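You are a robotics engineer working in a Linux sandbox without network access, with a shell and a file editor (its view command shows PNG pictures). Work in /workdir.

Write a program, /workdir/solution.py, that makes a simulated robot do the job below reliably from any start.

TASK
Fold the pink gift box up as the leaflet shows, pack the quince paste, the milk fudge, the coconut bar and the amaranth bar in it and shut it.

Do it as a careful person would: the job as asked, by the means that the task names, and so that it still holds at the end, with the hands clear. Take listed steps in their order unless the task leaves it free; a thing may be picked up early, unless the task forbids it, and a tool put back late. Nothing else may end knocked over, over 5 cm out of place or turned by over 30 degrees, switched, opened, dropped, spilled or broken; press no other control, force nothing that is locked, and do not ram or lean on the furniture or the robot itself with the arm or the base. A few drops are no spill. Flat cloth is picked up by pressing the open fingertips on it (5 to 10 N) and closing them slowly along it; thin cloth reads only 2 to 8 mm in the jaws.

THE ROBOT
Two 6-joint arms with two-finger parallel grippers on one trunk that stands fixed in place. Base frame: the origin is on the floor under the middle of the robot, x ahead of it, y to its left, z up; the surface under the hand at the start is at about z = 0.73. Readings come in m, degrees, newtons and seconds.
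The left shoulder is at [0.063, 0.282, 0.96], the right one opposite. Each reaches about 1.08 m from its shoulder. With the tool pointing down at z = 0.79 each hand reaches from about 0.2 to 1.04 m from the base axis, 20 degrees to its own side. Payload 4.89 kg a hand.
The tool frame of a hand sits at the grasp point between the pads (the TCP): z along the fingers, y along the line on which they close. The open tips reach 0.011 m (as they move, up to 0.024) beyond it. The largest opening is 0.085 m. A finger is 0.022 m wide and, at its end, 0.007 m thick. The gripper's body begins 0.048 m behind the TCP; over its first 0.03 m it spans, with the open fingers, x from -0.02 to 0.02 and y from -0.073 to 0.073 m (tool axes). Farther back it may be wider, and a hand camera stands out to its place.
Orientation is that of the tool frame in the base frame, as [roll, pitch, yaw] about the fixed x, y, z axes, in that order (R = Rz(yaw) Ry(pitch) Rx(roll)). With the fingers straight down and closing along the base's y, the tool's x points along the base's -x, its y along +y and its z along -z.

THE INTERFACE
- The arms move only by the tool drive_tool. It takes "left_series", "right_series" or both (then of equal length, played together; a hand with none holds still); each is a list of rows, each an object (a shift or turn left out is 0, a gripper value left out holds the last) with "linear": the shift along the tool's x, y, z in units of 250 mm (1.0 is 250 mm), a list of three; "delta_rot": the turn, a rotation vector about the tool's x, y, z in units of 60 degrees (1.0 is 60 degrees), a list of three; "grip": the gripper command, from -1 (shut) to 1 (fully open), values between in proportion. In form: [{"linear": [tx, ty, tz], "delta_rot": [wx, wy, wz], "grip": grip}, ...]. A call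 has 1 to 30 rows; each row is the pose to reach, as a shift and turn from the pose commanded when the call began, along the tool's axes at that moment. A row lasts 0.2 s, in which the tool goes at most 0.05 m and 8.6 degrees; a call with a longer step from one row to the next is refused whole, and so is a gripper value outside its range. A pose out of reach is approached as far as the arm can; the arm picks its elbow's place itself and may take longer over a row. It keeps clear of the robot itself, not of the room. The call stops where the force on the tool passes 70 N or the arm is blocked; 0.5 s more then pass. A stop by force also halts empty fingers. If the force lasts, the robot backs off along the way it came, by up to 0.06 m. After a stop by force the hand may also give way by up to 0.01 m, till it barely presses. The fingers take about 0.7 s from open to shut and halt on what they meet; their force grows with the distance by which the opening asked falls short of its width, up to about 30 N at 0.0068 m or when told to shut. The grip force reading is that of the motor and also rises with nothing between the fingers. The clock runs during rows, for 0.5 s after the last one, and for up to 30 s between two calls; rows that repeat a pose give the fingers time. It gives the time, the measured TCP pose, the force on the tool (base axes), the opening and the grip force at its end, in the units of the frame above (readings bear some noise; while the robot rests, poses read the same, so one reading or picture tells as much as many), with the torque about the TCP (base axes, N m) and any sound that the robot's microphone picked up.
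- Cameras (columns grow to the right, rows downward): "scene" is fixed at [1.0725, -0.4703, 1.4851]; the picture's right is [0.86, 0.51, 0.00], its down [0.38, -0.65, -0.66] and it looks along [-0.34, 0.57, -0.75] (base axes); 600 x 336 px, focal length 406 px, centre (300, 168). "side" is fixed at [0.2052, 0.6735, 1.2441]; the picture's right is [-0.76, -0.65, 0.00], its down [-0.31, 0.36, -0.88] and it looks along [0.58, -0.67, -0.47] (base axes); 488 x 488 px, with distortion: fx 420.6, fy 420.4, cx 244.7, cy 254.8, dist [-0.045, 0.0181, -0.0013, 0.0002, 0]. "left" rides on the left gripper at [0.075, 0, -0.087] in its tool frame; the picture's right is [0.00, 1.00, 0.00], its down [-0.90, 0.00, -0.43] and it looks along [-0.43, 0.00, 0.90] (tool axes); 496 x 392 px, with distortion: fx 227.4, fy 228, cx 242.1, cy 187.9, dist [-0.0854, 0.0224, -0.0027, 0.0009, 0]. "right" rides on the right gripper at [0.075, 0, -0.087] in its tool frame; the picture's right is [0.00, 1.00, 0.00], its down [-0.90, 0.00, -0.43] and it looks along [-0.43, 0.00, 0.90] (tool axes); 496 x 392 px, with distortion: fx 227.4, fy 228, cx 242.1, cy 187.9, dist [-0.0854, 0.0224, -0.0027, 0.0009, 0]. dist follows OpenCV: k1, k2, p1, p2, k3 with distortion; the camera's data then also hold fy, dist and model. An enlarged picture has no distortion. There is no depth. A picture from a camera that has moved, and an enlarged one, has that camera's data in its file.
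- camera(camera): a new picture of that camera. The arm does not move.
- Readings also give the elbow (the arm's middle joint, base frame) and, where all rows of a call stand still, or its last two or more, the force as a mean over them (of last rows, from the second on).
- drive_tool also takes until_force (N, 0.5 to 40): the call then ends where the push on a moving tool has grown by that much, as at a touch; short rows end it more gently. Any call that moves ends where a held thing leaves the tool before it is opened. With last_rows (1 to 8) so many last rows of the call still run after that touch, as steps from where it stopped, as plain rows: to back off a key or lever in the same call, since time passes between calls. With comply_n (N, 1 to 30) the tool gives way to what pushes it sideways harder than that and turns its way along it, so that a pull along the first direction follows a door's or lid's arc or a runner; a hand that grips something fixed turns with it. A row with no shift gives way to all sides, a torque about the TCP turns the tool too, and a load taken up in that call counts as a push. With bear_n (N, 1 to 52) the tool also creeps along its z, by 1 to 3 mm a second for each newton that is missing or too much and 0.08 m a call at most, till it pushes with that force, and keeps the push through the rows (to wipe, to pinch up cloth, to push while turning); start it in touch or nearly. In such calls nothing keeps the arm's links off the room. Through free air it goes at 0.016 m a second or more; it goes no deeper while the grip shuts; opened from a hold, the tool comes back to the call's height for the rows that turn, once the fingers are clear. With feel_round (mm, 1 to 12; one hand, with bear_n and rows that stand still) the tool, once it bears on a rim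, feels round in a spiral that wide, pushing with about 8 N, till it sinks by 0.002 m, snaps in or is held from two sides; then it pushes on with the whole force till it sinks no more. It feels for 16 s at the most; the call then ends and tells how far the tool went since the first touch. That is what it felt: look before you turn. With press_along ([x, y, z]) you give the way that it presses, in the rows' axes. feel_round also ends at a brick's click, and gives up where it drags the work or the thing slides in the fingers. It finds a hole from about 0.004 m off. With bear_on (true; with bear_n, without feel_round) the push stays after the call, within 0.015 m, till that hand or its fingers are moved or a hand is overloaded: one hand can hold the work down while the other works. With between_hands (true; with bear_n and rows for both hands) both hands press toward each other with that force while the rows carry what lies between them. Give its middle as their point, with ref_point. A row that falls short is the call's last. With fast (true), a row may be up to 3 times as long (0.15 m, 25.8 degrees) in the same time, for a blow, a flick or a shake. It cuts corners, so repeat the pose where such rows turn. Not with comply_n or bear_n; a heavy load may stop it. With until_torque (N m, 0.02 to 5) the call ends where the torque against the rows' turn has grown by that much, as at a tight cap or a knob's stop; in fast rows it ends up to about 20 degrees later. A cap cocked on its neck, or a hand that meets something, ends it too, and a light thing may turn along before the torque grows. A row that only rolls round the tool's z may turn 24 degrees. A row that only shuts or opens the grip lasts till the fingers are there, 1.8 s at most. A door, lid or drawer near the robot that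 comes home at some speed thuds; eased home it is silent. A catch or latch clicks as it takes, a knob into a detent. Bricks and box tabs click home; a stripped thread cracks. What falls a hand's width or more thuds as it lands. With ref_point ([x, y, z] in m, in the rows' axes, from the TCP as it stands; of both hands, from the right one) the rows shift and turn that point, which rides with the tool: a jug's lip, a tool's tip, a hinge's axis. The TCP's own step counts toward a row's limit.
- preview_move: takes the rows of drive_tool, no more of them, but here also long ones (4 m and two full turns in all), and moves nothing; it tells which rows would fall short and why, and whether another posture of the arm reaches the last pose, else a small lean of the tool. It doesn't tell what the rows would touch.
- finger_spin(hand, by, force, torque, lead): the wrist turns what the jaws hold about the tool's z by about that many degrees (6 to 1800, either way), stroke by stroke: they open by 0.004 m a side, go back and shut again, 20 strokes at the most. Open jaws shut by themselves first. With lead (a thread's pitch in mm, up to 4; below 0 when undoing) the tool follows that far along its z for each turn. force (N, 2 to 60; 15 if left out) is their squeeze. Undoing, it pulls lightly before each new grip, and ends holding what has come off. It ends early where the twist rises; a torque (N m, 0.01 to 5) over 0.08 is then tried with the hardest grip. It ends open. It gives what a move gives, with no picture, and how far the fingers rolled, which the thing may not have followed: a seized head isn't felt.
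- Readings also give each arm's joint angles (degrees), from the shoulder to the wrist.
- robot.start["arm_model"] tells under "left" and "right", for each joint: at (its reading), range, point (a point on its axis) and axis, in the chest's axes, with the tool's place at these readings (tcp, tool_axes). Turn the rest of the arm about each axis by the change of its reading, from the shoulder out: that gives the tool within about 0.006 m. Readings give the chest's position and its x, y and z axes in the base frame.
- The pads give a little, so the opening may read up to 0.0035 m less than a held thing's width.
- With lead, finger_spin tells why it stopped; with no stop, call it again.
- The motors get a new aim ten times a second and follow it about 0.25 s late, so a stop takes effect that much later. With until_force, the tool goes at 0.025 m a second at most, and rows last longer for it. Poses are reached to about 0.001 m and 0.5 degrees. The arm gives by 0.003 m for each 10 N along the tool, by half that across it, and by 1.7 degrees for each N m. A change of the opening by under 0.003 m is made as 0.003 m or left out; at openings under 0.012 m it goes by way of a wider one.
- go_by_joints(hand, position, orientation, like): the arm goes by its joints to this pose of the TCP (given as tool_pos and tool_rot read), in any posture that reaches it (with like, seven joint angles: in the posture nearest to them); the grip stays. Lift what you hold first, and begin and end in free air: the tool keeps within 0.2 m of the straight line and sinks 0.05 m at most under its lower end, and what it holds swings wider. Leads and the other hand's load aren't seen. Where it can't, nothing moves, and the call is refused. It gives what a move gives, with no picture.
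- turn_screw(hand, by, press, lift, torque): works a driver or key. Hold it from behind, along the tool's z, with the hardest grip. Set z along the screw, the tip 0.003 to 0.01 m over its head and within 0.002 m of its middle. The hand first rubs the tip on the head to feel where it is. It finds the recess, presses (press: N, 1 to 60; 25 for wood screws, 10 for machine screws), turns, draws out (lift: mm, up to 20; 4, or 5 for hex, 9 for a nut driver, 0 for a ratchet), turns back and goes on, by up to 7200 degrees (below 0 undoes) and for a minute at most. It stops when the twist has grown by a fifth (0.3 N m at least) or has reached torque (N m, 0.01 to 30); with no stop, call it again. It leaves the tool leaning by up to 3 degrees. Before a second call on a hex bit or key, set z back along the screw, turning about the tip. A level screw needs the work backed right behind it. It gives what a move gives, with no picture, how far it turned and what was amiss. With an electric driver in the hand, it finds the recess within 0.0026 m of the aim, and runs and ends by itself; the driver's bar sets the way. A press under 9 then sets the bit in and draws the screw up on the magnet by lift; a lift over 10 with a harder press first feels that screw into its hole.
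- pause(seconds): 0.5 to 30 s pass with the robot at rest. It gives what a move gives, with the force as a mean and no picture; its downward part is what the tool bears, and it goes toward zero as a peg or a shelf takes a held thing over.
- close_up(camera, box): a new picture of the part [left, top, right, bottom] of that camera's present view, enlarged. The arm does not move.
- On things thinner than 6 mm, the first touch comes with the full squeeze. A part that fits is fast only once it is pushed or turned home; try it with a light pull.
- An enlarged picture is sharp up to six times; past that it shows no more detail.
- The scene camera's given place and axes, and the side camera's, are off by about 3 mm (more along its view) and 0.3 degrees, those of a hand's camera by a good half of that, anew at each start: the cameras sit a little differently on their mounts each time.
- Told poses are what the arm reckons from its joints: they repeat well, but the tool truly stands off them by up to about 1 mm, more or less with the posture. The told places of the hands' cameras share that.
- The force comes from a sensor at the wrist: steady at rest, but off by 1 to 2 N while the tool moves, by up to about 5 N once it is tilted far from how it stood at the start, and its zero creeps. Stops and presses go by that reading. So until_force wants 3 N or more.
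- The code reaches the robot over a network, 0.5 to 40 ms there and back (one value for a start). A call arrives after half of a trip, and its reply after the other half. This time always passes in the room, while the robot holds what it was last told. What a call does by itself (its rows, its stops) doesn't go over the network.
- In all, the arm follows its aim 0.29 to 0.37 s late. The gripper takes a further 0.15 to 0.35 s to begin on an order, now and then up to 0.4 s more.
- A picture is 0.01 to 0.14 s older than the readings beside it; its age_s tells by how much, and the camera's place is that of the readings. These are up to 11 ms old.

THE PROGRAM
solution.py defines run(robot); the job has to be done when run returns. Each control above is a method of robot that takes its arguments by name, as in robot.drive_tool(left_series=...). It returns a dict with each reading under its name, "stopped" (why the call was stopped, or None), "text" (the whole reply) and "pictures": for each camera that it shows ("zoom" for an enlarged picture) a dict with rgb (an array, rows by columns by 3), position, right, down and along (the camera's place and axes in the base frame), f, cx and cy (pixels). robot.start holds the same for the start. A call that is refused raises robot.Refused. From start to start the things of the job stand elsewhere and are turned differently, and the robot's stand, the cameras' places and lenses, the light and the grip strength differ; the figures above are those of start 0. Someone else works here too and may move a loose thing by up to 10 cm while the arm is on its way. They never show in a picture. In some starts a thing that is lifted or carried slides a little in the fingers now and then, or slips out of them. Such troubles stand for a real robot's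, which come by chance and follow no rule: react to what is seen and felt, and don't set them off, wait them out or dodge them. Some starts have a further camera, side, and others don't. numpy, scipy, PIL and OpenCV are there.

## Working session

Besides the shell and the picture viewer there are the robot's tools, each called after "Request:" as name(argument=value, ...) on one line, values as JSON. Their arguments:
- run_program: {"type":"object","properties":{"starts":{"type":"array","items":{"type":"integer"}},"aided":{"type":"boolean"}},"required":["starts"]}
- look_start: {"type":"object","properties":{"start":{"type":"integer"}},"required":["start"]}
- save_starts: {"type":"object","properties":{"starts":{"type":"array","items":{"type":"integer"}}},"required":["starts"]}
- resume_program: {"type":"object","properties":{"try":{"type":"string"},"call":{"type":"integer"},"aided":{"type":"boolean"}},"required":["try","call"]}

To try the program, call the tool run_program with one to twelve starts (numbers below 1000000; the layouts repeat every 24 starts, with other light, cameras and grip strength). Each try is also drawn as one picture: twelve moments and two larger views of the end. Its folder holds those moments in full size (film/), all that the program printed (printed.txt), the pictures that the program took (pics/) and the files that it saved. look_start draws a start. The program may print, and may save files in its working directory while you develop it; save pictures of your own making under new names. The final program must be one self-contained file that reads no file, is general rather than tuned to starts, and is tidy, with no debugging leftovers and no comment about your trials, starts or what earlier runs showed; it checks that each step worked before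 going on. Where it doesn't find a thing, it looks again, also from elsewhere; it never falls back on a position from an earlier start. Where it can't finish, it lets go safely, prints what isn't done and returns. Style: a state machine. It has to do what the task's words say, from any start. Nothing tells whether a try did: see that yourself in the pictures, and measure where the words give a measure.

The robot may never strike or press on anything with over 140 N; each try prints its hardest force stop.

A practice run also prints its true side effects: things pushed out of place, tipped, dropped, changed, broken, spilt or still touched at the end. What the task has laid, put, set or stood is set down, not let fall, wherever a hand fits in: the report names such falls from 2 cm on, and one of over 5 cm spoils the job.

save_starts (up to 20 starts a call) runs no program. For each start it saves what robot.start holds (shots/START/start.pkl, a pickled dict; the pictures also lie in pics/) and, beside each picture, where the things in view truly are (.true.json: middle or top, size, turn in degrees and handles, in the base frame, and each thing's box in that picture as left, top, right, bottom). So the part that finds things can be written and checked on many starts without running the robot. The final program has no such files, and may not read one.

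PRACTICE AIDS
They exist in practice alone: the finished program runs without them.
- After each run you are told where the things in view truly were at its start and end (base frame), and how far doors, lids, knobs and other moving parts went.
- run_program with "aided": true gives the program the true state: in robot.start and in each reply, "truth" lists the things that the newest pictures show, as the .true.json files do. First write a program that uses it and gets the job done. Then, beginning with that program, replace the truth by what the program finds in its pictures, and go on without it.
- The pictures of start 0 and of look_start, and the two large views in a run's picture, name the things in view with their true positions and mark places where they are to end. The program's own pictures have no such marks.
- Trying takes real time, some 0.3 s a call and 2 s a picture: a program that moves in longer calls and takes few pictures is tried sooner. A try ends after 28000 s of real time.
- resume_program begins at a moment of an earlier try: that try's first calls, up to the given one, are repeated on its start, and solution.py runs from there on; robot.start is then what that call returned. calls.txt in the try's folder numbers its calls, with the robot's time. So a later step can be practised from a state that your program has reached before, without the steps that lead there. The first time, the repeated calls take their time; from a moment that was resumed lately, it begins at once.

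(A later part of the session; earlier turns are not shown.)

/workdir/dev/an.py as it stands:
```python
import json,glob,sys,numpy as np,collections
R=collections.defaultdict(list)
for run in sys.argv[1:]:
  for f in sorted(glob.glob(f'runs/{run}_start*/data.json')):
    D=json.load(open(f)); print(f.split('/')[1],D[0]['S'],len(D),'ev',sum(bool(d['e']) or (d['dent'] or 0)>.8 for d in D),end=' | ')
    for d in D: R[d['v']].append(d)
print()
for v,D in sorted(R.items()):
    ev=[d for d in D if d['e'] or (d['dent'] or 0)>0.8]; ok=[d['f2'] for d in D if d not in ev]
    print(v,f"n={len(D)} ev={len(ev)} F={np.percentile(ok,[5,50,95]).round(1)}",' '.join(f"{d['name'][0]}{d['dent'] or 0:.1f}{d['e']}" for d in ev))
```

Request:
run_program(starts=[1,4,9,13,15,20], aided=true)

```text
start 1: the program ran to its end; ended at 817 s after 625 calls; force stops 0; side effects: sweet quince broken; sweet amaranth broken; sweet fudge broken; picture: runs/065_start1/film.png
truly, at the start (base frame, m): pink gift box middle [0.737, 0.099, 0.731], turned -124.0 degrees; quince paste middle [0.712, 0.44, 0.739], turned 75.0 degrees; pink gift box inside top [0.74, 0.097, 0.732], turned -124.0 degrees; milk fudge middle [0.975, -0.126, 0.739], turned -92.0 degrees; coconut bar middle [0.758, -0.179, 0.739], turned -55.0 degrees; amaranth bar middle [0.991, 0.227, 0.739], turned 178.0 degrees; pink gift box right inner wall middle [0.642, -0.04, 0.731], turned to 0.0 degrees (shut 90.0, open 0.0); pink gift box right wall top middle [0.658, -0.017, 0.731], turned to 0.0 degrees (shut 90.0, open 0.0); pink gift box right outer wall middle [0.674, 0.006, 0.731], turned to -0.0 degrees (shut 90.0, open 0.0); pink gift box left front ear middle [0.732, 0.231, 0.731], turned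 to -0.0 degrees (shut 90.0, open 0.0); pink gift box front wall middle [0.671, 0.143, 0.731], turned to 0.0 degrees (shut 90.0, open 0.0); pink gift box right front ear middle [0.612, 0.054, 0.731], turned to -0.0 degrees (shut 90.0, open 0.0); pink gift box right back ear middle [0.741, -0.033, 0.731], turned to 0.0 degrees (shut 90.0, open 0.0); pink gift box left outer wall middle [0.8, 0.191, 0.731], turned to -0.0 degrees (shut 90.0, open 0.0); pink gift box right lid wing middle [0.814, -0.071, 0.731], turned to 0.0 degrees (shut 90.0, open 0.0); brass wing nut middle [0.84, 0.497, 0.83], turned -90.0 degrees
truly, at the end (base frame, m): pink gift box middle [0.737, 0.099, 0.731], turned -124.0 degrees; quince paste middle [0.715, 0.438, 0.739], turned 75.0 degrees; pink gift box inside top [0.74, 0.097, 0.732], turned -124.0 degrees; milk fudge middle [0.975, -0.126, 0.739], turned -94.0 degrees; coconut bar middle [0.758, -0.179, 0.739], turned -55.0 degrees; amaranth bar middle [0.992, 0.224, 0.739], turned -179.0 degrees; pink gift box left front ear middle [0.732, 0.231, 0.731], turned to -0.0 degrees (shut 90.0, open 0.0); pink gift box right inner wall middle [0.642, -0.04, 0.731], turned to 0.0 degrees (shut 90.0, open 0.0); brass wing nut middle [0.84, 0.497, 0.83], turned -90.0 degrees; pink gift box right wall top middle [0.658, -0.017, 0.731], turned to 0.0 degrees (shut 90.0, open 0.0); pink gift box right back ear middle [0.741, -0.033, 0.731], turned to 0.0 degrees (shut 90.0, open 0.0); pink gift box right outer wall middle [0.674, 0.006, 0.731], turned to -0.0 degrees (shut 90.0, open 0.0); pink gift box right lid wing middle [0.814, -0.071, 0.731], turned to 0.0 degrees (shut 90.0, open 0.0); mill bridge middle [0.84, 0.561, 0.819], turned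 -90.0 degrees; pink gift box front wall middle [0.671, 0.143, 0.731], turned to 0.0 degrees (shut 90.0, open 0.0); pink gift box left inner wall middle [0.831, 0.238, 0.731], turned to 0.0 degrees (shut 90.0, open 0.0)
truly, parts that move: pink gift box right inner wall turns from 90 (shut) to 0 (open) degrees: 0 at the start, 0 to 0 on the way, 0 at the end; pink gift box right wall top turns from 90 (shut) to 0 (open) degrees: 0 at the start, 0 to 0 on the way, 0 at the end; pink gift box right outer wall turns from 90 (shut) to 0 (open) degrees: -0 at the start, -0 to -0 on the way, -0 at the end; pink gift box left front ear turns from 90 (shut) to 0 (open) degrees: -0 at the start, -0 to -0 on the way, -0 at the end; pink gift box front wall turns from 90 (shut) to 0 (open) degrees: 0 at the start, 0 to 0 on the way, 0 at the end; pink gift box right front ear turns from 90 (shut) to 0 (open) degrees: -0 at the start, -0 to -0 on the way, -0 at the end; pink gift box right back ear turns from 90 (shut) to 0 (open) degrees: 0 at the start, 0 to 0 on the way, 0 at the end; pink gift box left outer wall turns from 90 (shut) to 0 (open) degrees: -0 at the start, -0 to -0 on the way, -0 at the end

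start 4: the program ran to its end; ended at 1168 s after 901 calls; force stops 0; side effects: sweet quince broken; sweet amaranth broken; sweet fudge broken; picture: runs/065_start4/film.png
truly, at the start (base frame, m): pink gift box middle [0.788, 0.139, 0.731], turned -97.0 degrees; quince paste middle [0.665, 0.399, 0.739], turned -25.0 degrees; pink gift box inside top [0.792, 0.139, 0.732], turned -97.0 degrees; milk fudge middle [0.954, -0.118, 0.739], turned -83.0 degrees; coconut bar middle [0.779, -0.192, 0.739], turned 164.0 degrees; amaranth bar middle [0.951, 0.309, 0.739], turned 177.0 degrees; brass wing nut middle [0.84, 0.497, 0.83], turned -90.0 degrees; pink gift box left front ear middle [0.724, 0.255, 0.731], turned to -0.0 degrees (shut 90.0, open 0.0); mill bridge middle [0.84, 0.561, 0.819], turned -90.0 degrees; pink gift box left inner wall middle [0.809, 0.306, 0.731], turned to 0.0 degrees (shut 90.0, open 0.0); pink gift box left wall top middle [0.805, 0.279, 0.731], turned to 0.0 degrees (shut 90.0, open 0.0); pink gift box right inner wall middle [0.767, -0.027, 0.731], turned to 0.0 degrees (shut 90.0, open 0.0); brass wing nut middle [0.84, 0.625, 0.83], turned -90.0 degrees; pink gift box left outer wall middle [0.802, 0.251, 0.731], turned to -0.0 degrees (shut 90.0, open 0.0); pink gift box right wall top middle [0.77, 0.0, 0.731], turned to 0.0 degrees (shut 90.0, open 0.0); pink gift box front wall middle [0.709, 0.149, 0.731], turned to 0.0 degrees (shut 90.0, open 0.0)
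truly, at the end (base frame, m): pink gift box middle [0.788, 0.139, 0.731], turned -97.0 degrees; quince paste middle [0.662, 0.392, 0.739], turned -22.0 degrees; pink gift box inside top [0.792, 0.139, 0.732], turned -97.0 degrees; milk fudge middle [0.956, -0.118, 0.739], turned -84.0 degrees; coconut bar middle [0.779, -0.192, 0.739], turned 164.0 degrees; amaranth bar middle [0.952, 0.307, 0.739], turned 177.0 degrees; pink gift box left front ear middle [0.724, 0.255, 0.731], turned to -0.0 degrees (shut 90.0, open 0.0); brass wing nut middle [0.84, 0.497, 0.83], turned -90.0 degrees; pink gift box left inner wall middle [0.809, 0.306, 0.731], turned to 0.0 degrees (shut 90.0, open 0.0); pink gift box left wall top middle [0.805, 0.279, 0.731], turned to 0.0 degrees (shut 90.0, open 0.0); pink gift box left outer wall middle [0.802, 0.251, 0.731], turned to -0.0 degrees (shut 90.0, open 0.0); pink gift box right inner wall middle [0.767, -0.027, 0.731], turned to 0.0 degrees (shut 90.0, open 0.0); mill bridge middle [0.84, 0.561, 0.819], turned -90.0 degrees; pink gift box front wall middle [0.709, 0.149, 0.731], turned to 0.0 degrees (shut 90.0, open 0.0); pink gift box right wall top middle [0.77, 0.0, 0.731], turned to 0.0 degrees (shut 90.0, open 0.0); pink gift box right front ear middle [0.697, 0.043, 0.731], turned to -0.0 degrees (shut 90.0, open 0.0)
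truly, parts that move: pink gift box left front ear turns from 90 (shut) to 0 (open) degrees: -0 at the start, -0 to -0 on the way, -0 at the end; pink gift box left inner wall turns from 90 (shut) to 0 (open) degrees: 0 at the start, 0 to 0 on the way, 0 at the end; pink gift box left wall top turns from 90 (shut) to 0 (open) degrees: 0 at the start, 0 to 0 on the way, 0 at the end; pink gift box right inner wall turns from 90 (shut) to 0 (open) degrees: 0 at the start, 0 to 0 on the way, 0 at the end; pink gift box left outer wall turns from 90 (shut) to 0 (open) degrees: -0 at the start, -0 to -0 on the way, -0 at the end; pink gift box right wall top turns from 90 (shut) to 0 (open) degrees: 0 at the start, 0 to 0 on the way, 0 at the end; pink gift box front wall turns from 90 (shut) to 0 (open) degrees: 0 at the start, 0 to 0 on the way, 0 at the end; pink gift box right outer wall turns from 90 (shut) to 0 (open) degrees: -0 at the start, -0 to -0 on the way, -0 at the end

start 9: the program ran to its end; ended at 1672 s after 1285 calls; force stops 0; side effects: sweet quince broken; sweet fudge broken; picture: runs/065_start9/film.png
truly, at the start (base frame, m): pink gift box middle [0.826, -0.011, 0.731], turned 96.0 degrees; quince paste middle [0.624, 0.314, 0.739], turned 10.0 degrees; pink gift box inside top [0.822, -0.012, 0.732], turned 96.0 degrees; milk fudge middle [0.802, -0.267, 0.739], turned 130.0 degrees; coconut bar middle [0.626, -0.275, 0.739], turned -68.0 degrees; amaranth bar middle [0.679, 0.181, 0.739], turned -30.0 degrees; brass wing nut middle [0.74, 0.397, 0.83], turned -90.0 degrees; pink gift box left lid wing middle [0.678, -0.125, 0.731], turned to 0.0 degrees (shut 90.0, open 0.0); pink gift box tuck flap middle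 [0.595, -0.037, 0.731], turned to -0.0 degrees (shut 90.0, open 0.0); mill bridge middle [0.74, 0.461, 0.819], turned -90.0 degrees; pink gift box lid middle [0.669, -0.029, 0.731], turned to -0.0 degrees (shut 90.0, open 0.0); brass wing nut middle [0.74, 0.525, 0.83], turned -90.0 degrees; pink gift box left back ear middle [0.76, -0.126, 0.731], turned to 0.0 degrees (shut 90.0, open 0.0); new grinding disc middle [0.82, 0.321, 0.742], turned -90.0 degrees; pink gift box back wall middle [0.747, -0.02, 0.731], turned to -0.0 degrees (shut 90.0, open 0.0); pink gift box right lid wing middle [0.657, 0.067, 0.731], turned to 0.0 degrees (shut 90.0, open 0.0)
truly, at the end (base frame, m): pink gift box middle [0.826, -0.011, 0.731], turned 96.0 degrees; quince paste middle [0.625, 0.309, 0.739], turned 12.0 degrees; pink gift box inside top [0.822, -0.012, 0.732], turned 96.0 degrees; milk fudge middle [0.816, -0.255, 0.739], turned 130.0 degrees; coconut bar middle [0.626, -0.275, 0.739], turned -68.0 degrees; amaranth bar middle [0.677, 0.176, 0.739], turned -29.0 degrees; brass wing nut middle [0.74, 0.397, 0.83], turned -90.0 degrees; mill bridge middle [0.74, 0.461, 0.819], turned -90.0 degrees; pink gift box left lid wing middle [0.678, -0.125, 0.731], turned to 0.0 degrees (shut 90.0, open 0.0); pink gift box right lid wing middle [0.657, 0.067, 0.731], turned to 0.0 degrees (shut 90.0, open 0.0); pink gift box tuck flap middle [0.595, -0.037, 0.731], turned to -0.0 degrees (shut 90.0, open 0.0); brass wing nut middle [0.74, 0.525, 0.83], turned -90.0 degrees; pink gift box left back ear middle [0.76, -0.126, 0.731], turned to 0.0 degrees (shut 90.0, open 0.0); new grinding disc middle [0.82, 0.321, 0.742], turned -90.0 degrees; pink gift box right back ear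 middle [0.737, 0.086, 0.731], turned to 0.0 degrees (shut 90.0, open 0.0); pink gift box lid middle [0.669, -0.029, 0.731], turned to -0.0 degrees (shut 90.0, open 0.0)
truly, parts that move: pink gift box left lid wing turns from 90 (shut) to 0 (open) degrees: 0 at the start, 0 to 0 on the way, 0 at the end; pink gift box tuck flap turns from 90 (shut) to 0 (open) degrees: -0 at the start, -0 to -0 on the way, -0 at the end; pink gift box lid turns from 90 (shut) to 0 (open) degrees: -0 at the start, -0 to -0 on the way, -0 at the end; pink gift box left back ear turns from 90 (shut) to 0 (open) degrees: 0 at the start, 0 to 0 on the way, 0 at the end; pink gift box back wall turns from 90 (shut) to 0 (open) degrees: -0 at the start, -0 to -0 on the way, -0 at the end; pink gift box right lid wing turns from 90 (shut) to 0 (open) degrees: 0 at the start, 0 to 0 on the way, 0 at the end; pink gift box right back ear turns from 90 (shut) to 0 (open) degrees: 0 at the start, 0 to 0 on the way, 0 at the end; pink gift box right outer wall turns from 90 (shut) to 0 (open) degrees: -0 at the start, -0 to -0 on the way, -0 at the end

start 13: the program ran to its end; ended at 1574 s after 1148 calls; force stops 0; side effects: sweet amaranth broken; sweet fudge broken; picture: runs/065_start13/film.png
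truly, at the start (base frame, m): pink gift box middle [0.726, -0.032, 0.731], turned -68.0 degrees; quince paste middle [0.704, 0.214, 0.739], turned 148.0 degrees; pink gift box inside top [0.73, -0.03, 0.732], turned -68.0 degrees; milk fudge middle [0.743, -0.29, 0.739], turned 158.0 degrees; coconut bar middle [0.645, -0.258, 0.739], turned 111.0 degrees; amaranth bar middle [0.705, 0.318, 0.739], turned 65.0 degrees; brass wing nut middle [0.79, 0.397, 0.83], turned -90.0 degrees; mill bridge middle [0.79, 0.461, 0.819], turned -90.0 degrees; brass wing nut middle [0.79, 0.525, 0.83], turned -90.0 degrees; pink gift box right front ear middle [0.694, -0.16, 0.731], turned to -0.0 degrees (shut 90.0, open 0.0); new grinding disc middle [0.87, 0.321, 0.742], turned -90.0 degrees; pink gift box left inner wall middle [0.663, 0.124, 0.731], turned to 0.0 degrees (shut 90.0, open 0.0); pink gift box right inner wall middle [0.79, -0.187, 0.731], turned to 0.0 degrees (shut 90.0, open 0.0); pink gift box right wall top middle [0.779, -0.162, 0.731], turned to 0.0 degrees (shut 90.0, open 0.0); pink gift box right outer wall middle [0.769, -0.135, 0.731], turned to -0.0 degrees (shut 90.0, open 0.0); pink gift box left wall top middle [0.673, 0.098, 0.731], turned to 0.0 degrees (shut 90.0, open 0.0)
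truly, at the end (base frame, m): pink gift box middle [0.726, -0.032, 0.731], turned -68.0 degrees; quince paste middle [0.707, 0.217, 0.739], turned 148.0 degrees; pink gift box inside top [0.73, -0.03, 0.732], turned -68.0 degrees; milk fudge middle [0.787, -0.32, 0.739], turned 157.0 degrees; coconut bar middle [0.645, -0.258, 0.739], turned 111.0 degrees; amaranth bar middle [0.696, 0.322, 0.739], turned 63.0 degrees; pink gift box left inner wall middle [0.663, 0.124, 0.731], turned to 0.0 degrees (shut 90.0, open 0.0); brass wing nut middle [0.79, 0.397, 0.83], turned -90.0 degrees; pink gift box right front ear middle [0.694, -0.16, 0.731], turned to -0.0 degrees (shut 90.0, open 0.0); pink gift box left wall top middle [0.673, 0.098, 0.731], turned to 0.0 degrees (shut 90.0, open 0.0); pink gift box left outer wall middle [0.684, 0.072, 0.731], turned to -0.0 degrees (shut 90.0, open 0.0); mill bridge middle [0.79, 0.461, 0.819], turned -90.0 degrees; pink gift box left front ear middle [0.614, 0.038, 0.731], turned to -0.0 degrees (shut 90.0, open 0.0); pink gift box right inner wall middle [0.79, -0.187, 0.731], turned to 0.0 degrees (shut 90.0, open 0.0); pink gift box right wall top middle [0.779, -0.162, 0.731], turned to 0.0 degrees (shut 90.0, open 0.0); pink gift box left back ear middle [0.758, 0.097, 0.731], turned to 0.0 degrees (shut 90.0, open 0.0)
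truly, parts that move: pink gift box right front ear turns from 90 (shut) to 0 (open) degrees: -0 at the start, -0 to -0 on the way, -0 at the end; pink gift box left inner wall turns from 90 (shut) to 0 (open) degrees: 0 at the start, 0 to 0 on the way, 0 at the end; pink gift box right inner wall turns from 90 (shut) to 0 (open) degrees: 0 at the start, 0 to 0 on the way, 0 at the end; pink gift box right wall top turns from 90 (shut) to 0 (open) degrees: 0 at the start, 0 to 0 on the way, 0 at the end; pink gift box right outer wall turns from 90 (shut) to 0 (open) degrees: -0 at the start, -0 to -0 on the way, -0 at the end; pink gift box left wall top turns from 90 (shut) to 0 (open) degrees: 0 at the start, 0 to 0 on the way, 0 at the end; pink gift box left back ear turns from 90 (shut) to 0 (open) degrees: 0 at the start, 0 to 0 on the way, 0 at the end; pink gift box left lid wing turns from 90 (shut) to 0 (open) degrees: 0 at the start, 0 to 0 on the way, 0 at the end

start 15: the program ran to its end; ended at 1170 s after 920 calls; force stops 0; side effects: sweet quince broken; sweet amaranth broken; sweet fudge broken; picture: runs/065_start15/film.png
truly, at the start (base frame, m): pink gift box middle [0.798, -0.119, 0.731], turned -105.0 degrees; quince paste middle [0.783, 0.16, 0.739], turned 129.0 degrees; pink gift box inside top [0.802, -0.121, 0.732], turned -105.0 degrees; milk fudge middle [0.823, -0.366, 0.739], turned 136.0 degrees; coconut bar middle [0.961, -0.307, 0.74], turned -51.0 degrees; amaranth bar middle [0.955, 0.03, 0.739], turned 84.0 degrees; pink gift box right inner wall middle [0.753, -0.282, 0.731], turned to 0.0 degrees (shut 90.0, open 0.0); pink gift box right wall top middle [0.761, -0.255, 0.731], turned to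 0.0 degrees (shut 90.0, open 0.0); pink gift box right outer wall middle [0.768, -0.227, 0.731], turned to 0.0 degrees (shut 90.0, open 0.0); pink gift box right front ear middle [0.695, -0.202, 0.731], turned to -0.0 degrees (shut 90.0, open 0.0); pink gift box right back ear middle [0.845, -0.243, 0.731], turned to 0.0 degrees (shut 90.0, open 0.0); brass wing nut middle [0.84, 0.297, 0.83], turned -90.0 degrees; mill bridge middle [0.84, 0.361, 0.819], turned -90.0 degrees; pink gift box right lid wing middle [0.926, -0.255, 0.731], turned to -0.0 degrees (shut 90.0, open 0.0); pink gift box front wall middle [0.722, -0.099, 0.731], turned to -0.0 degrees (shut 90.0, open 0.0); brass wing nut middle [0.84, 0.425, 0.83], turned -90.0 degrees
truly, at the end (base frame, m): pink gift box middle [0.798, -0.119, 0.731], turned -105.0 degrees; quince paste middle [0.782, 0.159, 0.739], turned 130.0 degrees; pink gift box inside top [0.802, -0.121, 0.732], turned -105.0 degrees; milk fudge middle [0.82, -0.369, 0.739], turned 135.0 degrees; coconut bar middle [0.961, -0.307, 0.74], turned -51.0 degrees; amaranth bar middle [0.958, 0.029, 0.739], turned 84.0 degrees; pink gift box right inner wall middle [0.753, -0.282, 0.731], turned to 0.0 degrees (shut 90.0, open 0.0); brass wing nut middle [0.84, 0.297, 0.83], turned -90.0 degrees; pink gift box right wall top middle [0.761, -0.255, 0.731], turned to 0.0 degrees (shut 90.0, open 0.0); pink gift box right front ear middle [0.695, -0.202, 0.731], turned to -0.0 degrees (shut 90.0, open 0.0); pink gift box right outer wall middle [0.768, -0.227, 0.731], turned to 0.0 degrees (shut 90.0, open 0.0); mill bridge middle [0.84, 0.361, 0.819], turned -90.0 degrees; pink gift box left front ear middle [0.751, 0.004, 0.731], turned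 to -0.0 degrees (shut 90.0, open 0.0); pink gift box right back ear middle [0.845, -0.243, 0.731], turned to 0.0 degrees (shut 90.0, open 0.0); brass wing nut middle [0.84, 0.425, 0.83], turned -90.0 degrees; pink gift box left inner wall middle [0.842, 0.043, 0.731], turned to 0.0 degrees (shut 90.0, open 0.0)
truly, parts that move: pink gift box right inner wall turns from 90 (shut) to 0 (open) degrees: 0 at the start, 0 to 0 on the way, 0 at the end; pink gift box right wall top turns from 90 (shut) to 0 (open) degrees: 0 at the start, 0 to 0 on the way, 0 at the end; pink gift box right outer wall turns from 90 (shut) to 0 (open) degrees: 0 at the start, 0 to 0 on the way, 0 at the end; pink gift box right front ear turns from 90 (shut) to 0 (open) degrees: -0 at the start, -0 to -0 on the way, -0 at the end; pink gift box right back ear turns from 90 (shut) to 0 (open) degrees: 0 at the start, 0 to 0 on the way, 0 at the end; pink gift box right lid wing turns from 90 (shut) to 0 (open) degrees: -0 at the start, -0 to -0 on the way, -0 at the end; pink gift box front wall turns from 90 (shut) to 0 (open) degrees: -0 at the start, -0 to -0 on the way, -0 at the end; pink gift box left front ear turns from 90 (shut) to 0 (open) degrees: -0 at the start, -0 to -0 on the way, -0 at the end

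start 20: the program ran to its end; ended at 1514 s after 1240 calls; force stops 0; side effects: sweet quince broken; sweet amaranth broken; sweet fudge broken; picture: runs/065_start20/film.png
truly, at the start (base frame, m): pink gift box middle [0.687, -0.026, 0.731], turned -67.0 degrees; quince paste middle [0.69, 0.252, 0.739], turned -162.0 degrees; pink gift box inside top [0.691, -0.024, 0.732], turned -67.0 degrees; milk fudge middle [0.715, -0.289, 0.739], turned 136.0 degrees; coconut bar middle [0.803, -0.253, 0.739], turned 172.0 degrees; amaranth bar middle [0.84, 0.209, 0.739], turned -30.0 degrees; brass wing nut middle [0.79, 0.397, 0.83], turned -90.0 degrees; pink gift box left inner wall middle [0.621, 0.129, 0.731], turned to 0.0 degrees (shut 90.0, open 0.0); pink gift box left wall top middle [0.632, 0.103, 0.731], turned to 0.0 degrees (shut 90.0, open 0.0); mill bridge middle [0.79, 0.461, 0.819], turned -90.0 degrees; pink gift box right front ear middle [0.657, -0.155, 0.731], turned to -0.0 degrees (shut 90.0, open 0.0); pink gift box left back ear middle [0.717, 0.103, 0.731], turned to 0.0 degrees (shut 90.0, open 0.0); pink gift box left outer wall middle [0.643, 0.077, 0.731], turned to -0.0 degrees (shut 90.0, open 0.0); pink gift box left lid wing middle [0.796, 0.126, 0.731], turned to 0.0 degrees (shut 90.0, open 0.0); pink gift box right inner wall middle [0.753, -0.181, 0.731], turned to 0.0 degrees (shut 90.0, open 0.0); pink gift box right wall top middle [0.742, -0.155, 0.731], turned to 0.0 degrees (shut 90.0, open 0.0)
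truly, at the end (base frame, m): pink gift box middle [0.687, -0.026, 0.731], turned -67.0 degrees; quince paste middle [0.689, 0.252, 0.739], turned -162.0 degrees; pink gift box inside top [0.691, -0.024, 0.732], turned -67.0 degrees; milk fudge middle [0.718, -0.286, 0.739], turned 138.0 degrees; coconut bar middle [0.803, -0.253, 0.739], turned 172.0 degrees; amaranth bar middle [0.838, 0.2, 0.739], turned -32.0 degrees; pink gift box left inner wall middle [0.621, 0.129, 0.731], turned to 0.0 degrees (shut 90.0, open 0.0); pink gift box right front ear middle [0.657, -0.155, 0.731], turned to -0.0 degrees (shut 90.0, open 0.0); pink gift box left wall top middle [0.632, 0.103, 0.731], turned to 0.0 degrees (shut 90.0, open 0.0); brass wing nut middle [0.79, 0.397, 0.83], turned -90.0 degrees; pink gift box left outer wall middle [0.643, 0.077, 0.731], turned to -0.0 degrees (shut 90.0, open 0.0); pink gift box right inner wall middle [0.753, -0.181, 0.731], turned to 0.0 degrees (shut 90.0, open 0.0); pink gift box left back ear middle [0.717, 0.103, 0.731], turned to 0.0 degrees (shut 90.0, open 0.0); pink gift box right wall top middle [0.742, -0.155, 0.731], turned to 0.0 degrees (shut 90.0, open 0.0); pink gift box right outer wall middle [0.731, -0.129, 0.731], turned to -0.0 degrees (shut 90.0, open 0.0); pink gift box left front ear middle [0.574, 0.042, 0.731], turned to -0.0 degrees (shut 90.0, open 0.0)
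truly, parts that move: pink gift box left inner wall turns from 90 (shut) to 0 (open) degrees: 0 at the start, 0 to 0 on the way, 0 at the end; pink gift box left wall top turns from 90 (shut) to 0 (open) degrees: 0 at the start, 0 to 0 on the way, 0 at the end; pink gift box right front ear turns from 90 (shut) to 0 (open) degrees: -0 at the start, -0 to -0 on the way, -0 at the end; pink gift box left back ear turns from 90 (shut) to 0 (open) degrees: 0 at the start, 0 to 0 on the way, 0 at the end; pink gift box left outer wall turns from 90 (shut) to 0 (open) degrees: -0 at the start, -0 to -0 on the way, -0 at the end; pink gift box left lid wing turns from 90 (shut) to 0 (open) degrees: 0 at the start, 0 to 0 on the way, 0 at the end; pink gift box right inner wall turns from 90 (shut) to 0 (open) degrees: 0 at the start, 0 to 0 on the way, 0 at the end; pink gift box right wall top turns from 90 (shut) to 0 (open) degrees: 0 at the start, 0 to 0 on the way, 0 at the end
```

```bash
cd /workdir && for d in runs/065_*; do cat $d/log.txt | cut -c1-200 | grep -v SURVEY | tr '\n' ' '; echo; done; python3 dev/an.py 065
```

```text
strength {'left': 32.4, 'right': 31.0} [817s #105] end 
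strength {'left': 33.9, 'right': 33.1} milk fudge moved [1574s #250] end 
strength {'left': 33.3, 'right': 33.0} [1170s #144] end 
strength {'left': 28.5, 'right': 21.0} [1514s #176] end 
strength {'left': 33.6, 'right': 22.6} [1168s #166] end 
strength {'left': 21.0, 'right': 20.4} [1672s #231] end 
065_start1 31.0 50 ev 12 | 065_start13 33.1 140 ev 10 | 065_start15 33.0 73 ev 11 | 065_start20 21.0 90 ev 20 | 065_start4 22.6 92 ev 8 | 065_start9 20.4 140 ev 25 | 
A4 n=52 ev=1 F=[4.3 5.8 8.1] m1.4*
B6 n=53 ev=0 F=[ 7.8  9.5 13.9] 
Cr n=54 ev=6 F=[3.9 5.8 8. ] m4.1 m1.3* m4.9* m5.0* m4.6 m4.5*
Dl n=53 ev=8 F=[3.8 5.2 7.1] m1.0 a4.3* m4.9* m0.0* m4.2* a0.9* a0.9* m1.4*
E2.7 n=55 ev=10 F=[2.7 3.5 5. ] m3.6* a3.5* a2.2* m1.3 a1.4* m4.2* m1.6* m1.3* m0.5* a0.8*
Fs n=52 ev=1 F=[4.2 5.5 7.8] a2.6*
q3.5 n=38 ev=2 F=[1.1 1.6 2.4] q1.1* q0.2*
q5 n=38 ev=7 F=[1.4 2.3 3.2] q0.2* q0.9 q1.4 q0.0* q0.3* q0.0* q0.0*
q7 n=38 ev=7 F=[2.5 3.3 4.4] q2.2* q2.3* q3.2* q2.3* q2.7* q1.1* q0.1*
q9 n=37 ev=5 F=[3.8 4.6 5.6] q4.3* q4.4* q5.2* q1.6* q1.4*
x1.6 n=58 ev=24 F=[1.1 2.3 6.2] a2.3* a0.7* a0.6* a0.0* a1.7* a0.0* m0.9 m3.7* m4.8* m3.1* a1.8* a0.0* a0.3* a2.2* a0.2* a0.1* m1.1* m0.2* m1.0* m0.0* m0.1* m0.0* a1.5* a1.1*
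x2.4 n=57 ev=15 F=[2.4 4.2 6.9] a0.5* a0.5* m0.3* a3.2* a1.0* a0.3* m4.8* m3.2* a1.3* a0.9* a0.8* a1.9* a1.0* m2.5 m1.1*
```

```bash
cd /workdir; ls; ls src dev; wc -l src/*.py; cat src/a_core.py
```

```text
__pycache__
dev
pics
runs
shots
solution.py
src
start0
tmp
dev:
an.py
b.sh
chk.py
dbg.py
e1.py
e10.py
e11.py
e12.py
e2.py
e3.py
e4.py
e5.py
e6.py
e7.py
e8.py
e9.py
ed.py
ev.py
ex.py
ext.py
f1.py
f2.py
f3.py
geo.py
last.sh
lg.sh
lib0.py
lib1.py
mont.py
plan.py
r.py
s1.py
seq.py
sw.py
swt.py
t54.py
trk.py
vis0.py
vt.py
wrap.py
x.py
x1.py
x2.py
x50.py
x51.py
x52.py
x53.py
x54.py
x55.py
x58.py
x59.py
x60.py
x61.py
x62.py
x63.py
x64.py
x65.py
x65a.py

src:
a_core.py
b_card.py
c_vision.py
d_scene.py
e_folds.py
f_moves.py
g_job.py
  224 src/a_core.py
   71 src/b_card.py
  247 src/c_vision.py
  128 src/d_scene.py
  283 src/e_folds.py
  185 src/f_moves.py
  497 src/g_job.py
 1635 total
import math
import re
from collections import Counter
from enum import Enum, auto
from itertools import permutations

import cv2
import numpy as np
from scipy.spatial.transform import Rotation

HANDS = ("left", "right")
OPENING = 85.0
UP = np.array([0.0, 0.0, 1.0])
DOWN = -UP
TABLE_HEIGHT = 0.73
ARM_REACH = 0.905


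class Setback(Exception):
    """A step could not be carried out."""


def sin(degrees):
    return math.sin(math.radians(degrees))


def cos(degrees):
    return math.cos(math.radians(degrees))


def unit(vector):
    vector = np.asarray(vector, float)
    return vector / np.linalg.norm(vector)


def turn(axis, degrees):
    return Rotation.from_rotvec(unit(axis) * math.radians(degrees)).as_matrix()


def heading(degrees):
    return np.array([cos(degrees), sin(degrees), 0.0])


def wrapped(degrees, period=360.0):
    return (degrees + period / 2) % period - period / 2


def attitude(tilt, toward, camera):
    """Tool axes: fingers down, camera at azimuth `camera`, then leant by `tilt` toward azimuth `toward`."""
    x = heading(camera)
    return turn(heading(toward + 90), tilt) @ np.column_stack([x, np.cross(DOWN, x), DOWN])


def tip_reach(width):
    """How far (mm) the fingertips stand out beyond the TCP at an opening."""
    return math.sqrt(58.0 ** 2 - (width / 2 - 5) ** 2) - 33.7


def tip_corners(axes, width):
    """The outer corners of the fingertips, from the middle between them."""
    half = width / 2 + 6.5
    return np.array([(x, y, 0.0) for x in (-11, 11) for y in (-half, half)]) @ axes.T


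class Arms:
    """Drives the hands through waypoints (position in m, axes, opening in mm or None) of the base frame."""

    def __init__(self, robot):
        self.robot = robot
        self.reading = robot.start
        self.clicks = 0
        self.aim = {hand: self.pose(hand) for hand in HANDS}
        self.shoulders = {hand: np.add(self.reading["chest position"], self.reading["arm_model"][hand]["point"][0])
                          for hand in HANDS}

    def pose(self, hand):
        angles = self.reading[hand + "_tool_rot"]
        return np.array(self.reading[hand + "_tool_pos"], float), Rotation.from_euler("xyz", angles, True).as_matrix()

    def force(self, hand):
        return np.array(self.reading[hand + "_ft_force"], float)

    def width(self, hand):
        return self.reading[hand + "_gripper_width"] * 1000

    def squeeze(self, hand):
        return self.reading[hand + "_grip_force"]

    def settle(self, *hands):
        """In free air the measured pose is the commanded one."""
        for hand in hands:
            self.aim[hand] = self.pose(hand)

    def _steps(self, hand, way, stride, swing):
        position, axes = self.aim[hand]
        steps = []
        for goal, goal_axes, width in way:
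            rotation = Rotation.from_matrix(axes.T @ goal_axes).as_rotvec()
            need = max(np.linalg.norm(goal - position) * 1000 / stride, math.degrees(np.linalg.norm(rotation)) / swing)
            count = max(1, math.ceil(need - 1e-9))
            for share in np.arange(1, count + 1) / count:
                steps.append((position + (goal - position) * share,
                              axes @ Rotation.from_rotvec(rotation * share).as_matrix(), width))
            position, axes = goal, goal_axes
        return steps

    def _rows(self, hand, steps):
        position, axes = self.aim[hand]
        rows = []
        for goal, goal_axes, width in steps:
            row = {"linear": (axes.T @ (goal - position) / 0.25).tolist(),
                   "delta_rot": (Rotation.from_matrix(axes.T @ goal_axes).as_rotvec(degrees=True) / 60).tolist()}
            if width is not None:
                row["grip"] = float(np.clip(2 * width / OPENING - 1, -1, 1))
            rows.append(row)
        return rows

    def move(self, ways, stride=45.0, swing=8.0, watch=None, **options):
        """Plays one way for each hand named, in rows of at most `stride` mm and `swing` degrees.

        The robot also stops where it feels something leave the fingers; `watch` is called then."""
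        steps = {hand: self._steps(hand, way, stride, swing) for hand, way in ways.items()}
        length = max(map(len, steps.values()))
        for series in steps.values():
            series += [series[-1]] * (length - len(series))
        for first in range(0, length, 30):
            part = {hand: series[first:first + 30] for hand, series in steps.items()}
            rows = {hand + "_series": self._rows(hand, series) for hand, series in part.items()}
            self.reading = self.robot.drive_tool(**rows, **options)
            self.clicks += self.reading["text"].count("click")
            stopped = self.reading["stopped"]
            if stopped:
                self.settle(*ways)
                if "left the tool" not in stopped:
                    raise Setback(stopped)
                if watch:
                    watch()
                row = first + int(re.search(r"row (\d+)", self.reading["text"])[1]) - 1
                return self.move({hand: series[row:] for hand, series in steps.items()}, stride, swing, watch, **options)
            for hand, series in part.items():
                self.aim[hand] = series[-1][:2]

    def fly(self, ways, **options):
        """A move that ends in free air."""
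        self.move(ways, **options)
        self.settle(*ways)
        for hand, way in ways.items():
            if np.linalg.norm(self.aim[hand][0] - way[-1][0]) > 0.01:
                raise Setback(f"the {hand} hand fell short")

    def stretch(self, hand, waypoint):
        """How far (m) a waypoint takes the wrist from the shoulder."""
        return np.linalg.norm(waypoint[0] - 0.24 * waypoint[1][..., 2] - self.shoulders[hand], axis=-1)

    def bear(self, hand, newtons, stay=False):
        """Presses the hand straight down on what is just under it."""
        position, axes = self.aim[hand]
        options = {"bear_on": True} if stay else {}
        self.move({hand: [(position, axes, None)] * 8}, bear_n=newtons, press_along=(axes.T @ DOWN).tolist(), **options)
        self.settle(hand)

    def lift_off(self, *hands):
        """Takes the hands off what they press on."""
        self.settle(*hands)
        self.move({hand: [self.raised(hand, 22)] for hand in hands}, stride=8)
        self.settle(*hands)

    def withdraw(self, hand):
        """Draws a hand back along its fingers, then up until it is clear of everything."""
        self.settle(hand)
        position, axes = self.aim[hand]
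        if position[2] < TABLE_HEIGHT + 0.26:
            back = position - 0.06 * axes[:, 2]
            self.move({hand: [(back, axes, None), (np.r_[back[:2], max(back[2], TABLE_HEIGHT + 0.26)], axes, None)]}, stride=25)
            self.settle(hand)

    def grip(self, hand, width):
        self.move({hand: [(*self.aim[hand], width)]})

    def wait(self, seconds):
        self.reading = self.robot.pause(seconds=seconds)

    def raised(self, hand, mm, width=None):
        position, axes = self.aim[hand]
        return position + UP * mm / 1000, axes, width


class BoxFrame:
    """The box's own frame, in mm: X to its right, Y toward its lid, Z up from the table.

    With side = -1 everything is mirrored, so that one description serves both hands."""

    def __init__(self, origin, yaw, side=1):
        self.origin, self.yaw, self.side = np.asarray(origin, float), yaw, side
        self.axes = turn(UP, yaw) @ np.diag([side, 1.0, 1.0])
        self.worker, self.holder = HANDS[::-1] if side > 0 else HANDS

    def facing(self, side):
        return BoxFrame(self.origin, self.yaw, side)

    def mirror(self):
        return self.facing(-self.side)

    def to_base(self, point):
        return self.origin + np.asarray(point, float) @ self.axes.T / 1000

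    def from_base(self, point):
        return (np.asarray(point, float) - self.origin) @ self.axes * 1000

    def tips(self, point, lean, width=0.0):
        """The waypoint that puts the middle between the fingertips at a point."""
        axes = self.axes @ attitude(*lean) @ np.diag([1.0, self.side, 1.0])
        return self.to_base(point) - axes[:, 2] * tip_reach(width) / 1000, axes, width

    def corner(self, point, lean, push=DOWN, width=0.0):
        """The waypoint that puts at a point the corner or edge of the fingertips that leads along `push`."""
        corners = tip_corners(attitude(*lean), width)
        lead = corners @ unit(push)
        return self.tips(np.asarray(point, float) - corners[lead > lead.max() - 0.3].mean(0), lean, width)

    def touching(self, point, lean, push, width=0.0):
        """The waypoint at which the fingertips, centred over a point of a face, just touch it along `push`."""
        push = unit(push)
        return self.tips(np.asarray(point, float) - push * (tip_corners(attitude(*lean), width) @ push).max(), lean, width)
```

```bash
cd /workdir; cat src/f_moves.py
```

```text
# The blank is folded with its front wall over the table's near edge, where a finger can get under the card.
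OVERHANG_Y, INLAND_Y = 21, 64
BLANK_MIDDLE = np.array([0.0, 45.0, 0.0])
DRAG_LEAN = (14, -40, -40)
DRAG_SPOTS = ((172, 28), (172, -28), (112, 25), (108, -76), (108, 76), (100, 172), (42, 230), (42, -80))
# Round the box the hands come low in these rectangles; a sweet behind it would be awkward to fetch.
HAND_ZONES = ((-232, 232, -60, 122), (55, 220, 212, 270), (-160, 160, 0, 420))
FINGER_ROOM, JAW_STEP = 12, 3.1
# The share by which the jaws close past each sweet's size, for a squeeze of about 5 N, and the least that shows a hold.
SQUASH = {"quince paste": 0.155, "milk fudge": 0.07, "coconut bar": 0.05, "amaranth bar": 0.07}
FIRM = 0.5
BACK_ROW, FRONT_ROW, SLOT_X = 24.5, -16.5, 35
# For the back row the hand leans further, away from the standing lid.
PACKING_TILTS = (20, 6)


def footprint(frame, *bounds):
    return frame.to_base(edge_points(rectangle(*bounds))[0])


def choose_site(table):
    """The place on the near edge that has most room either side, as the hand nearer to it sees it."""
    room = table.grid.gauge(table.behind_edge & ~table.bare)
    yaw = -90 - math.degrees(math.atan(table.edge[0]))
    sites = [BoxFrame((np.polyval(table.edge, y) + OVERHANG_Y / 1000, y, TABLE_HEIGHT), yaw, 1 if y < 0.025 else -1)
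             for y in np.arange(-0.15, 0.151, 0.005)]
    return max(sites, key=lambda site: min(room(footprint(site, -285, 285, 0, 215)), 50) - abs(site.origin[1]))


def drag_plan(box, site):
    """The poses through which the blank is dragged. Large turns are made where it lies well on the table."""
    angle = wrapped(site.yaw - box.yaw)
    count = max(1, math.ceil(abs(angle) / 50))
    poses = [box]
    for stage in range(1, count):
        yaw = box.yaw + angle * stage / count
        poses.append(BoxFrame(site.to_base((0, 135, 0)) - turn(UP, yaw) @ BLANK_MIDDLE / 1000, yaw))
    return poses + [site.facing(1)]


def between(first, last, share):
    """The blank's pose part of the way through a drag."""
    yaw = first.yaw + wrapped(last.yaw - first.yaw) * share
    middle = first.to_base(BLANK_MIDDLE) * (1 - share) + last.to_base(BLANK_MIDDLE) * share
    return BoxFrame(middle - turn(UP, yaw) @ BLANK_MIDDLE / 1000, yaw)


def swept_outlines(poses):
    return [outline for first, last in zip(poses, poses[1:]) for share in np.linspace(0, 1, 15)
            for outline in folded(between(first, last, share), {}, OUTLINES).values()]


def drag_holds(arms, table, first, last, flat):
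    """Where each hand is to press for a drag: on small outer panels that lie flat, as far apart as can be."""
    middle = BoxFrame(first.origin, -90 - wrapped(last.yaw - first.yaw) / 2)
    spots = np.array([(side * x, y, 0.0) for x, y in DRAG_SPOTS for side in (1, -1) if flat or y < 0])
    starts, ends = first.to_base(spots), last.to_base(spots)
    holds, faults = {}, {}
    for frame in (middle, middle.mirror()):
        holds[frame.worker] = [BoxFrame(start, frame.yaw, frame.side).corner((0, 0, 0), DRAG_LEAN) for start in starts]
        stretch = np.array([arms.stretch(frame.worker, hold) for hold in holds[frame.worker]])
        faults[frame.worker] = (stretch > ARM_REACH - 0.02) | (np.minimum(table.inland(starts), table.inland(ends)) < 25)
    crossed = np.minimum(starts[:, None, 1] - starts[:, 1], ends[:, None, 1] - ends[:, 1]) < 0.17
    span = np.linalg.norm(spots[:, None] - spots, axis=2) * ~(crossed | faults["left"][:, None] | faults["right"])
    if not span.any():
        raise Setback("the blank is out of reach")
    return {hand: holds[hand][index] for hand, index in zip(HANDS, np.unravel_index(span.argmax(), span.shape))}


def hover(arms, holds, height):
    arms.fly({hand: [(position + UP * height / 1000, axes, 0)] for hand, (position, axes, _) in holds.items()})


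def drag_blank(arms, holds, first, last):
    """Both hands press on the blank and slide it from one pose to the other."""
    hover(arms, holds, 6)
    pressing = {"bear_n": 10, "press_along": (attitude(*DRAG_LEAN).T @ DOWN).tolist()}
    arms.move({hand: [(*arms.aim[hand], None)] * 8 for hand in HANDS}, **pressing)
    arms.settle(*HANDS)
    poses = [between(first, last, share) for share in np.linspace(0, 1, 17)[1:]]
    arms.move({hand: [(pose.to_base(first.from_base(position)), pose.axes @ first.axes.T @ axes, None) for pose in poses]
               for hand, (position, axes) in arms.aim.items()}, **pressing)
    arms.lift_off(*HANDS)
    arms.fly({hand: [arms.raised(hand, 50)] for hand in HANDS})


class Grip(BoxFrame):
    """A way to take a sweet, by its ends or across. The jaws close along X; the hand leans toward its camera, at -Y."""

    def __init__(self, origin, yaw, hand, span, tilt):
        super().__init__(origin, yaw)
        self.hand, self.span, self.tilt = hand, span, tilt

    def at(self, height, width=None):
        """The waypoint with the jaws this far open, or holding the sweet."""
        return *self.tips((0, 0, height + 8), (self.tilt, -90, -90), width or self.span)[:2], width

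    def open_at(self, height):
        return self.at(height, self.span + 2 * FINGER_ROOM)

    def moved(self, origin, yaw):
        return Grip(origin, yaw, self.hand, self.span, self.tilt)

    def leaning(self, tilt):
        return Grip(self.origin, self.yaw, self.hand, self.span, tilt)

    def fingers(self):
        return footprint(self, -self.span / 2 - FINGER_ROOM - 8, self.span / 2 + FINGER_ROOM + 8, -16, 13)

    def body(self):
        """The ground under the knuckles and the camera."""
        return np.vstack([footprint(self, -73, 73, -25 - self.tilt, 20), footprint(self, -22, 22, -100 - 2 * self.tilt, 0)])

    def sweep(self):
        """The ground under them while the camera turns toward the robot."""
        return np.vstack([self.moved(self.origin, yaw).body() for yaw in np.linspace(self.yaw, -90, 7)])


def grips_on(sweet, hands, tilts, spans=(SWEET_LENGTH, SWEET_WIDTH)):
    """The grips on a sweet that do not have the camera on the far side."""
    yaws = [(wrapped(sweet.yaw + 90 * (span < SWEET_LENGTH) + half + 90) - 90, span) for span in spans for half in (0, 180)]
    return [Grip(sweet.origin, yaw, hand, span, tilt)
            for yaw, span in yaws if abs(yaw + 90) < 105 for hand in hands for tilt in tilts]


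def close_on_sweet(arms, grip, name):
    """Takes the sweet; tells whether it is between the pads. A quick squeeze dents it, so the jaws take short steps."""
    first, *widths = np.arange(grip.span * (1 - SQUASH[name]), grip.span + 2 * JAW_STEP, JAW_STEP)[::-1]
    arms.fly({grip.hand: [grip.open_at(0)]}, stride=16)
    arms.move({grip.hand: [grip.at(0, first)] * 3})
    for width in widths:
        arms.grip(grip.hand, width)
        arms.wait(0.5)
    return arms.squeeze(grip.hand) > FIRM


def carry(arms, hand, way, **options):
    def watch():
        if arms.squeeze(hand) < FIRM:
            raise Setback("the sweet has slipped out of the fingers")

    arms.fly({hand: way}, watch=watch, **options)
    watch()


def set_down(arms, grip):
    """Sets the sweet on the table under the hand. If it seems to be gone, the fingers open just clear of where it may lie."""
    height = 0.5 if arms.squeeze(grip.hand) > FIRM else 16
    arms.fly({grip.hand: [grip.at(height)]}, stride=14)
    arms.move({grip.hand: [grip.open_at(height)] * 2})
    arms.fly({grip.hand: [grip.open_at(90)]})


def put_back(arms, grip, way):
    """Goes back along the way of a sweet and sets it down where it was taken."""
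    arms.settle(grip.hand)
    nearest = np.argmin([np.linalg.norm(waypoint[0] - arms.aim[grip.hand][0]) for waypoint in way])
    arms.fly({grip.hand: way[:max(nearest, 1)][::-1]})
    set_down(arms, grip)


def in_box(grip, box, x, y, z, roll=0):
    """A waypoint for a hand with a sweet. Rolling it keeps its knuckles off the side wall."""
    position, axes, _ = box.tips((x, y, z), (grip.tilt, -90, -90), SWEET_LENGTH)
    tips, rolled = box.to_base((x, y, z)), turn(box.axes[:, 1], -roll * box.side)
    return tips + rolled @ (position - tips), rolled @ axes, None


def way_to_box(grip, box, row):
    """Low over the table and well outside the wing, then in over the side wall."""
    x, y, _ = box.from_base(grip.origin)
    side = math.copysign(1, x)
    stations = (side * max(abs(x), 225), y, 40), (side * 225, -10, 45), (side * 160, -15, 80), (SLOT_X, row - 15, 82, 6)
    return [grip.at(30), *(in_box(grip, box, *station) for station in stations)]


def way_into_box(grip, box, row, floor):
    return [in_box(grip, box, SLOT_X, row, z, 11) for z in (50, floor + 14.2)]


def release_in_box(arms, grip, box, row):
    arms.grip(grip.hand, SWEET_LENGTH + 5)
    arms.fly({grip.hand: [in_box(grip, box, 28, row - 5, 60, 11), box.tips((SLOT_X, -5, 125), (6, -90, -90), SWEET_LENGTH + 5)]})
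```

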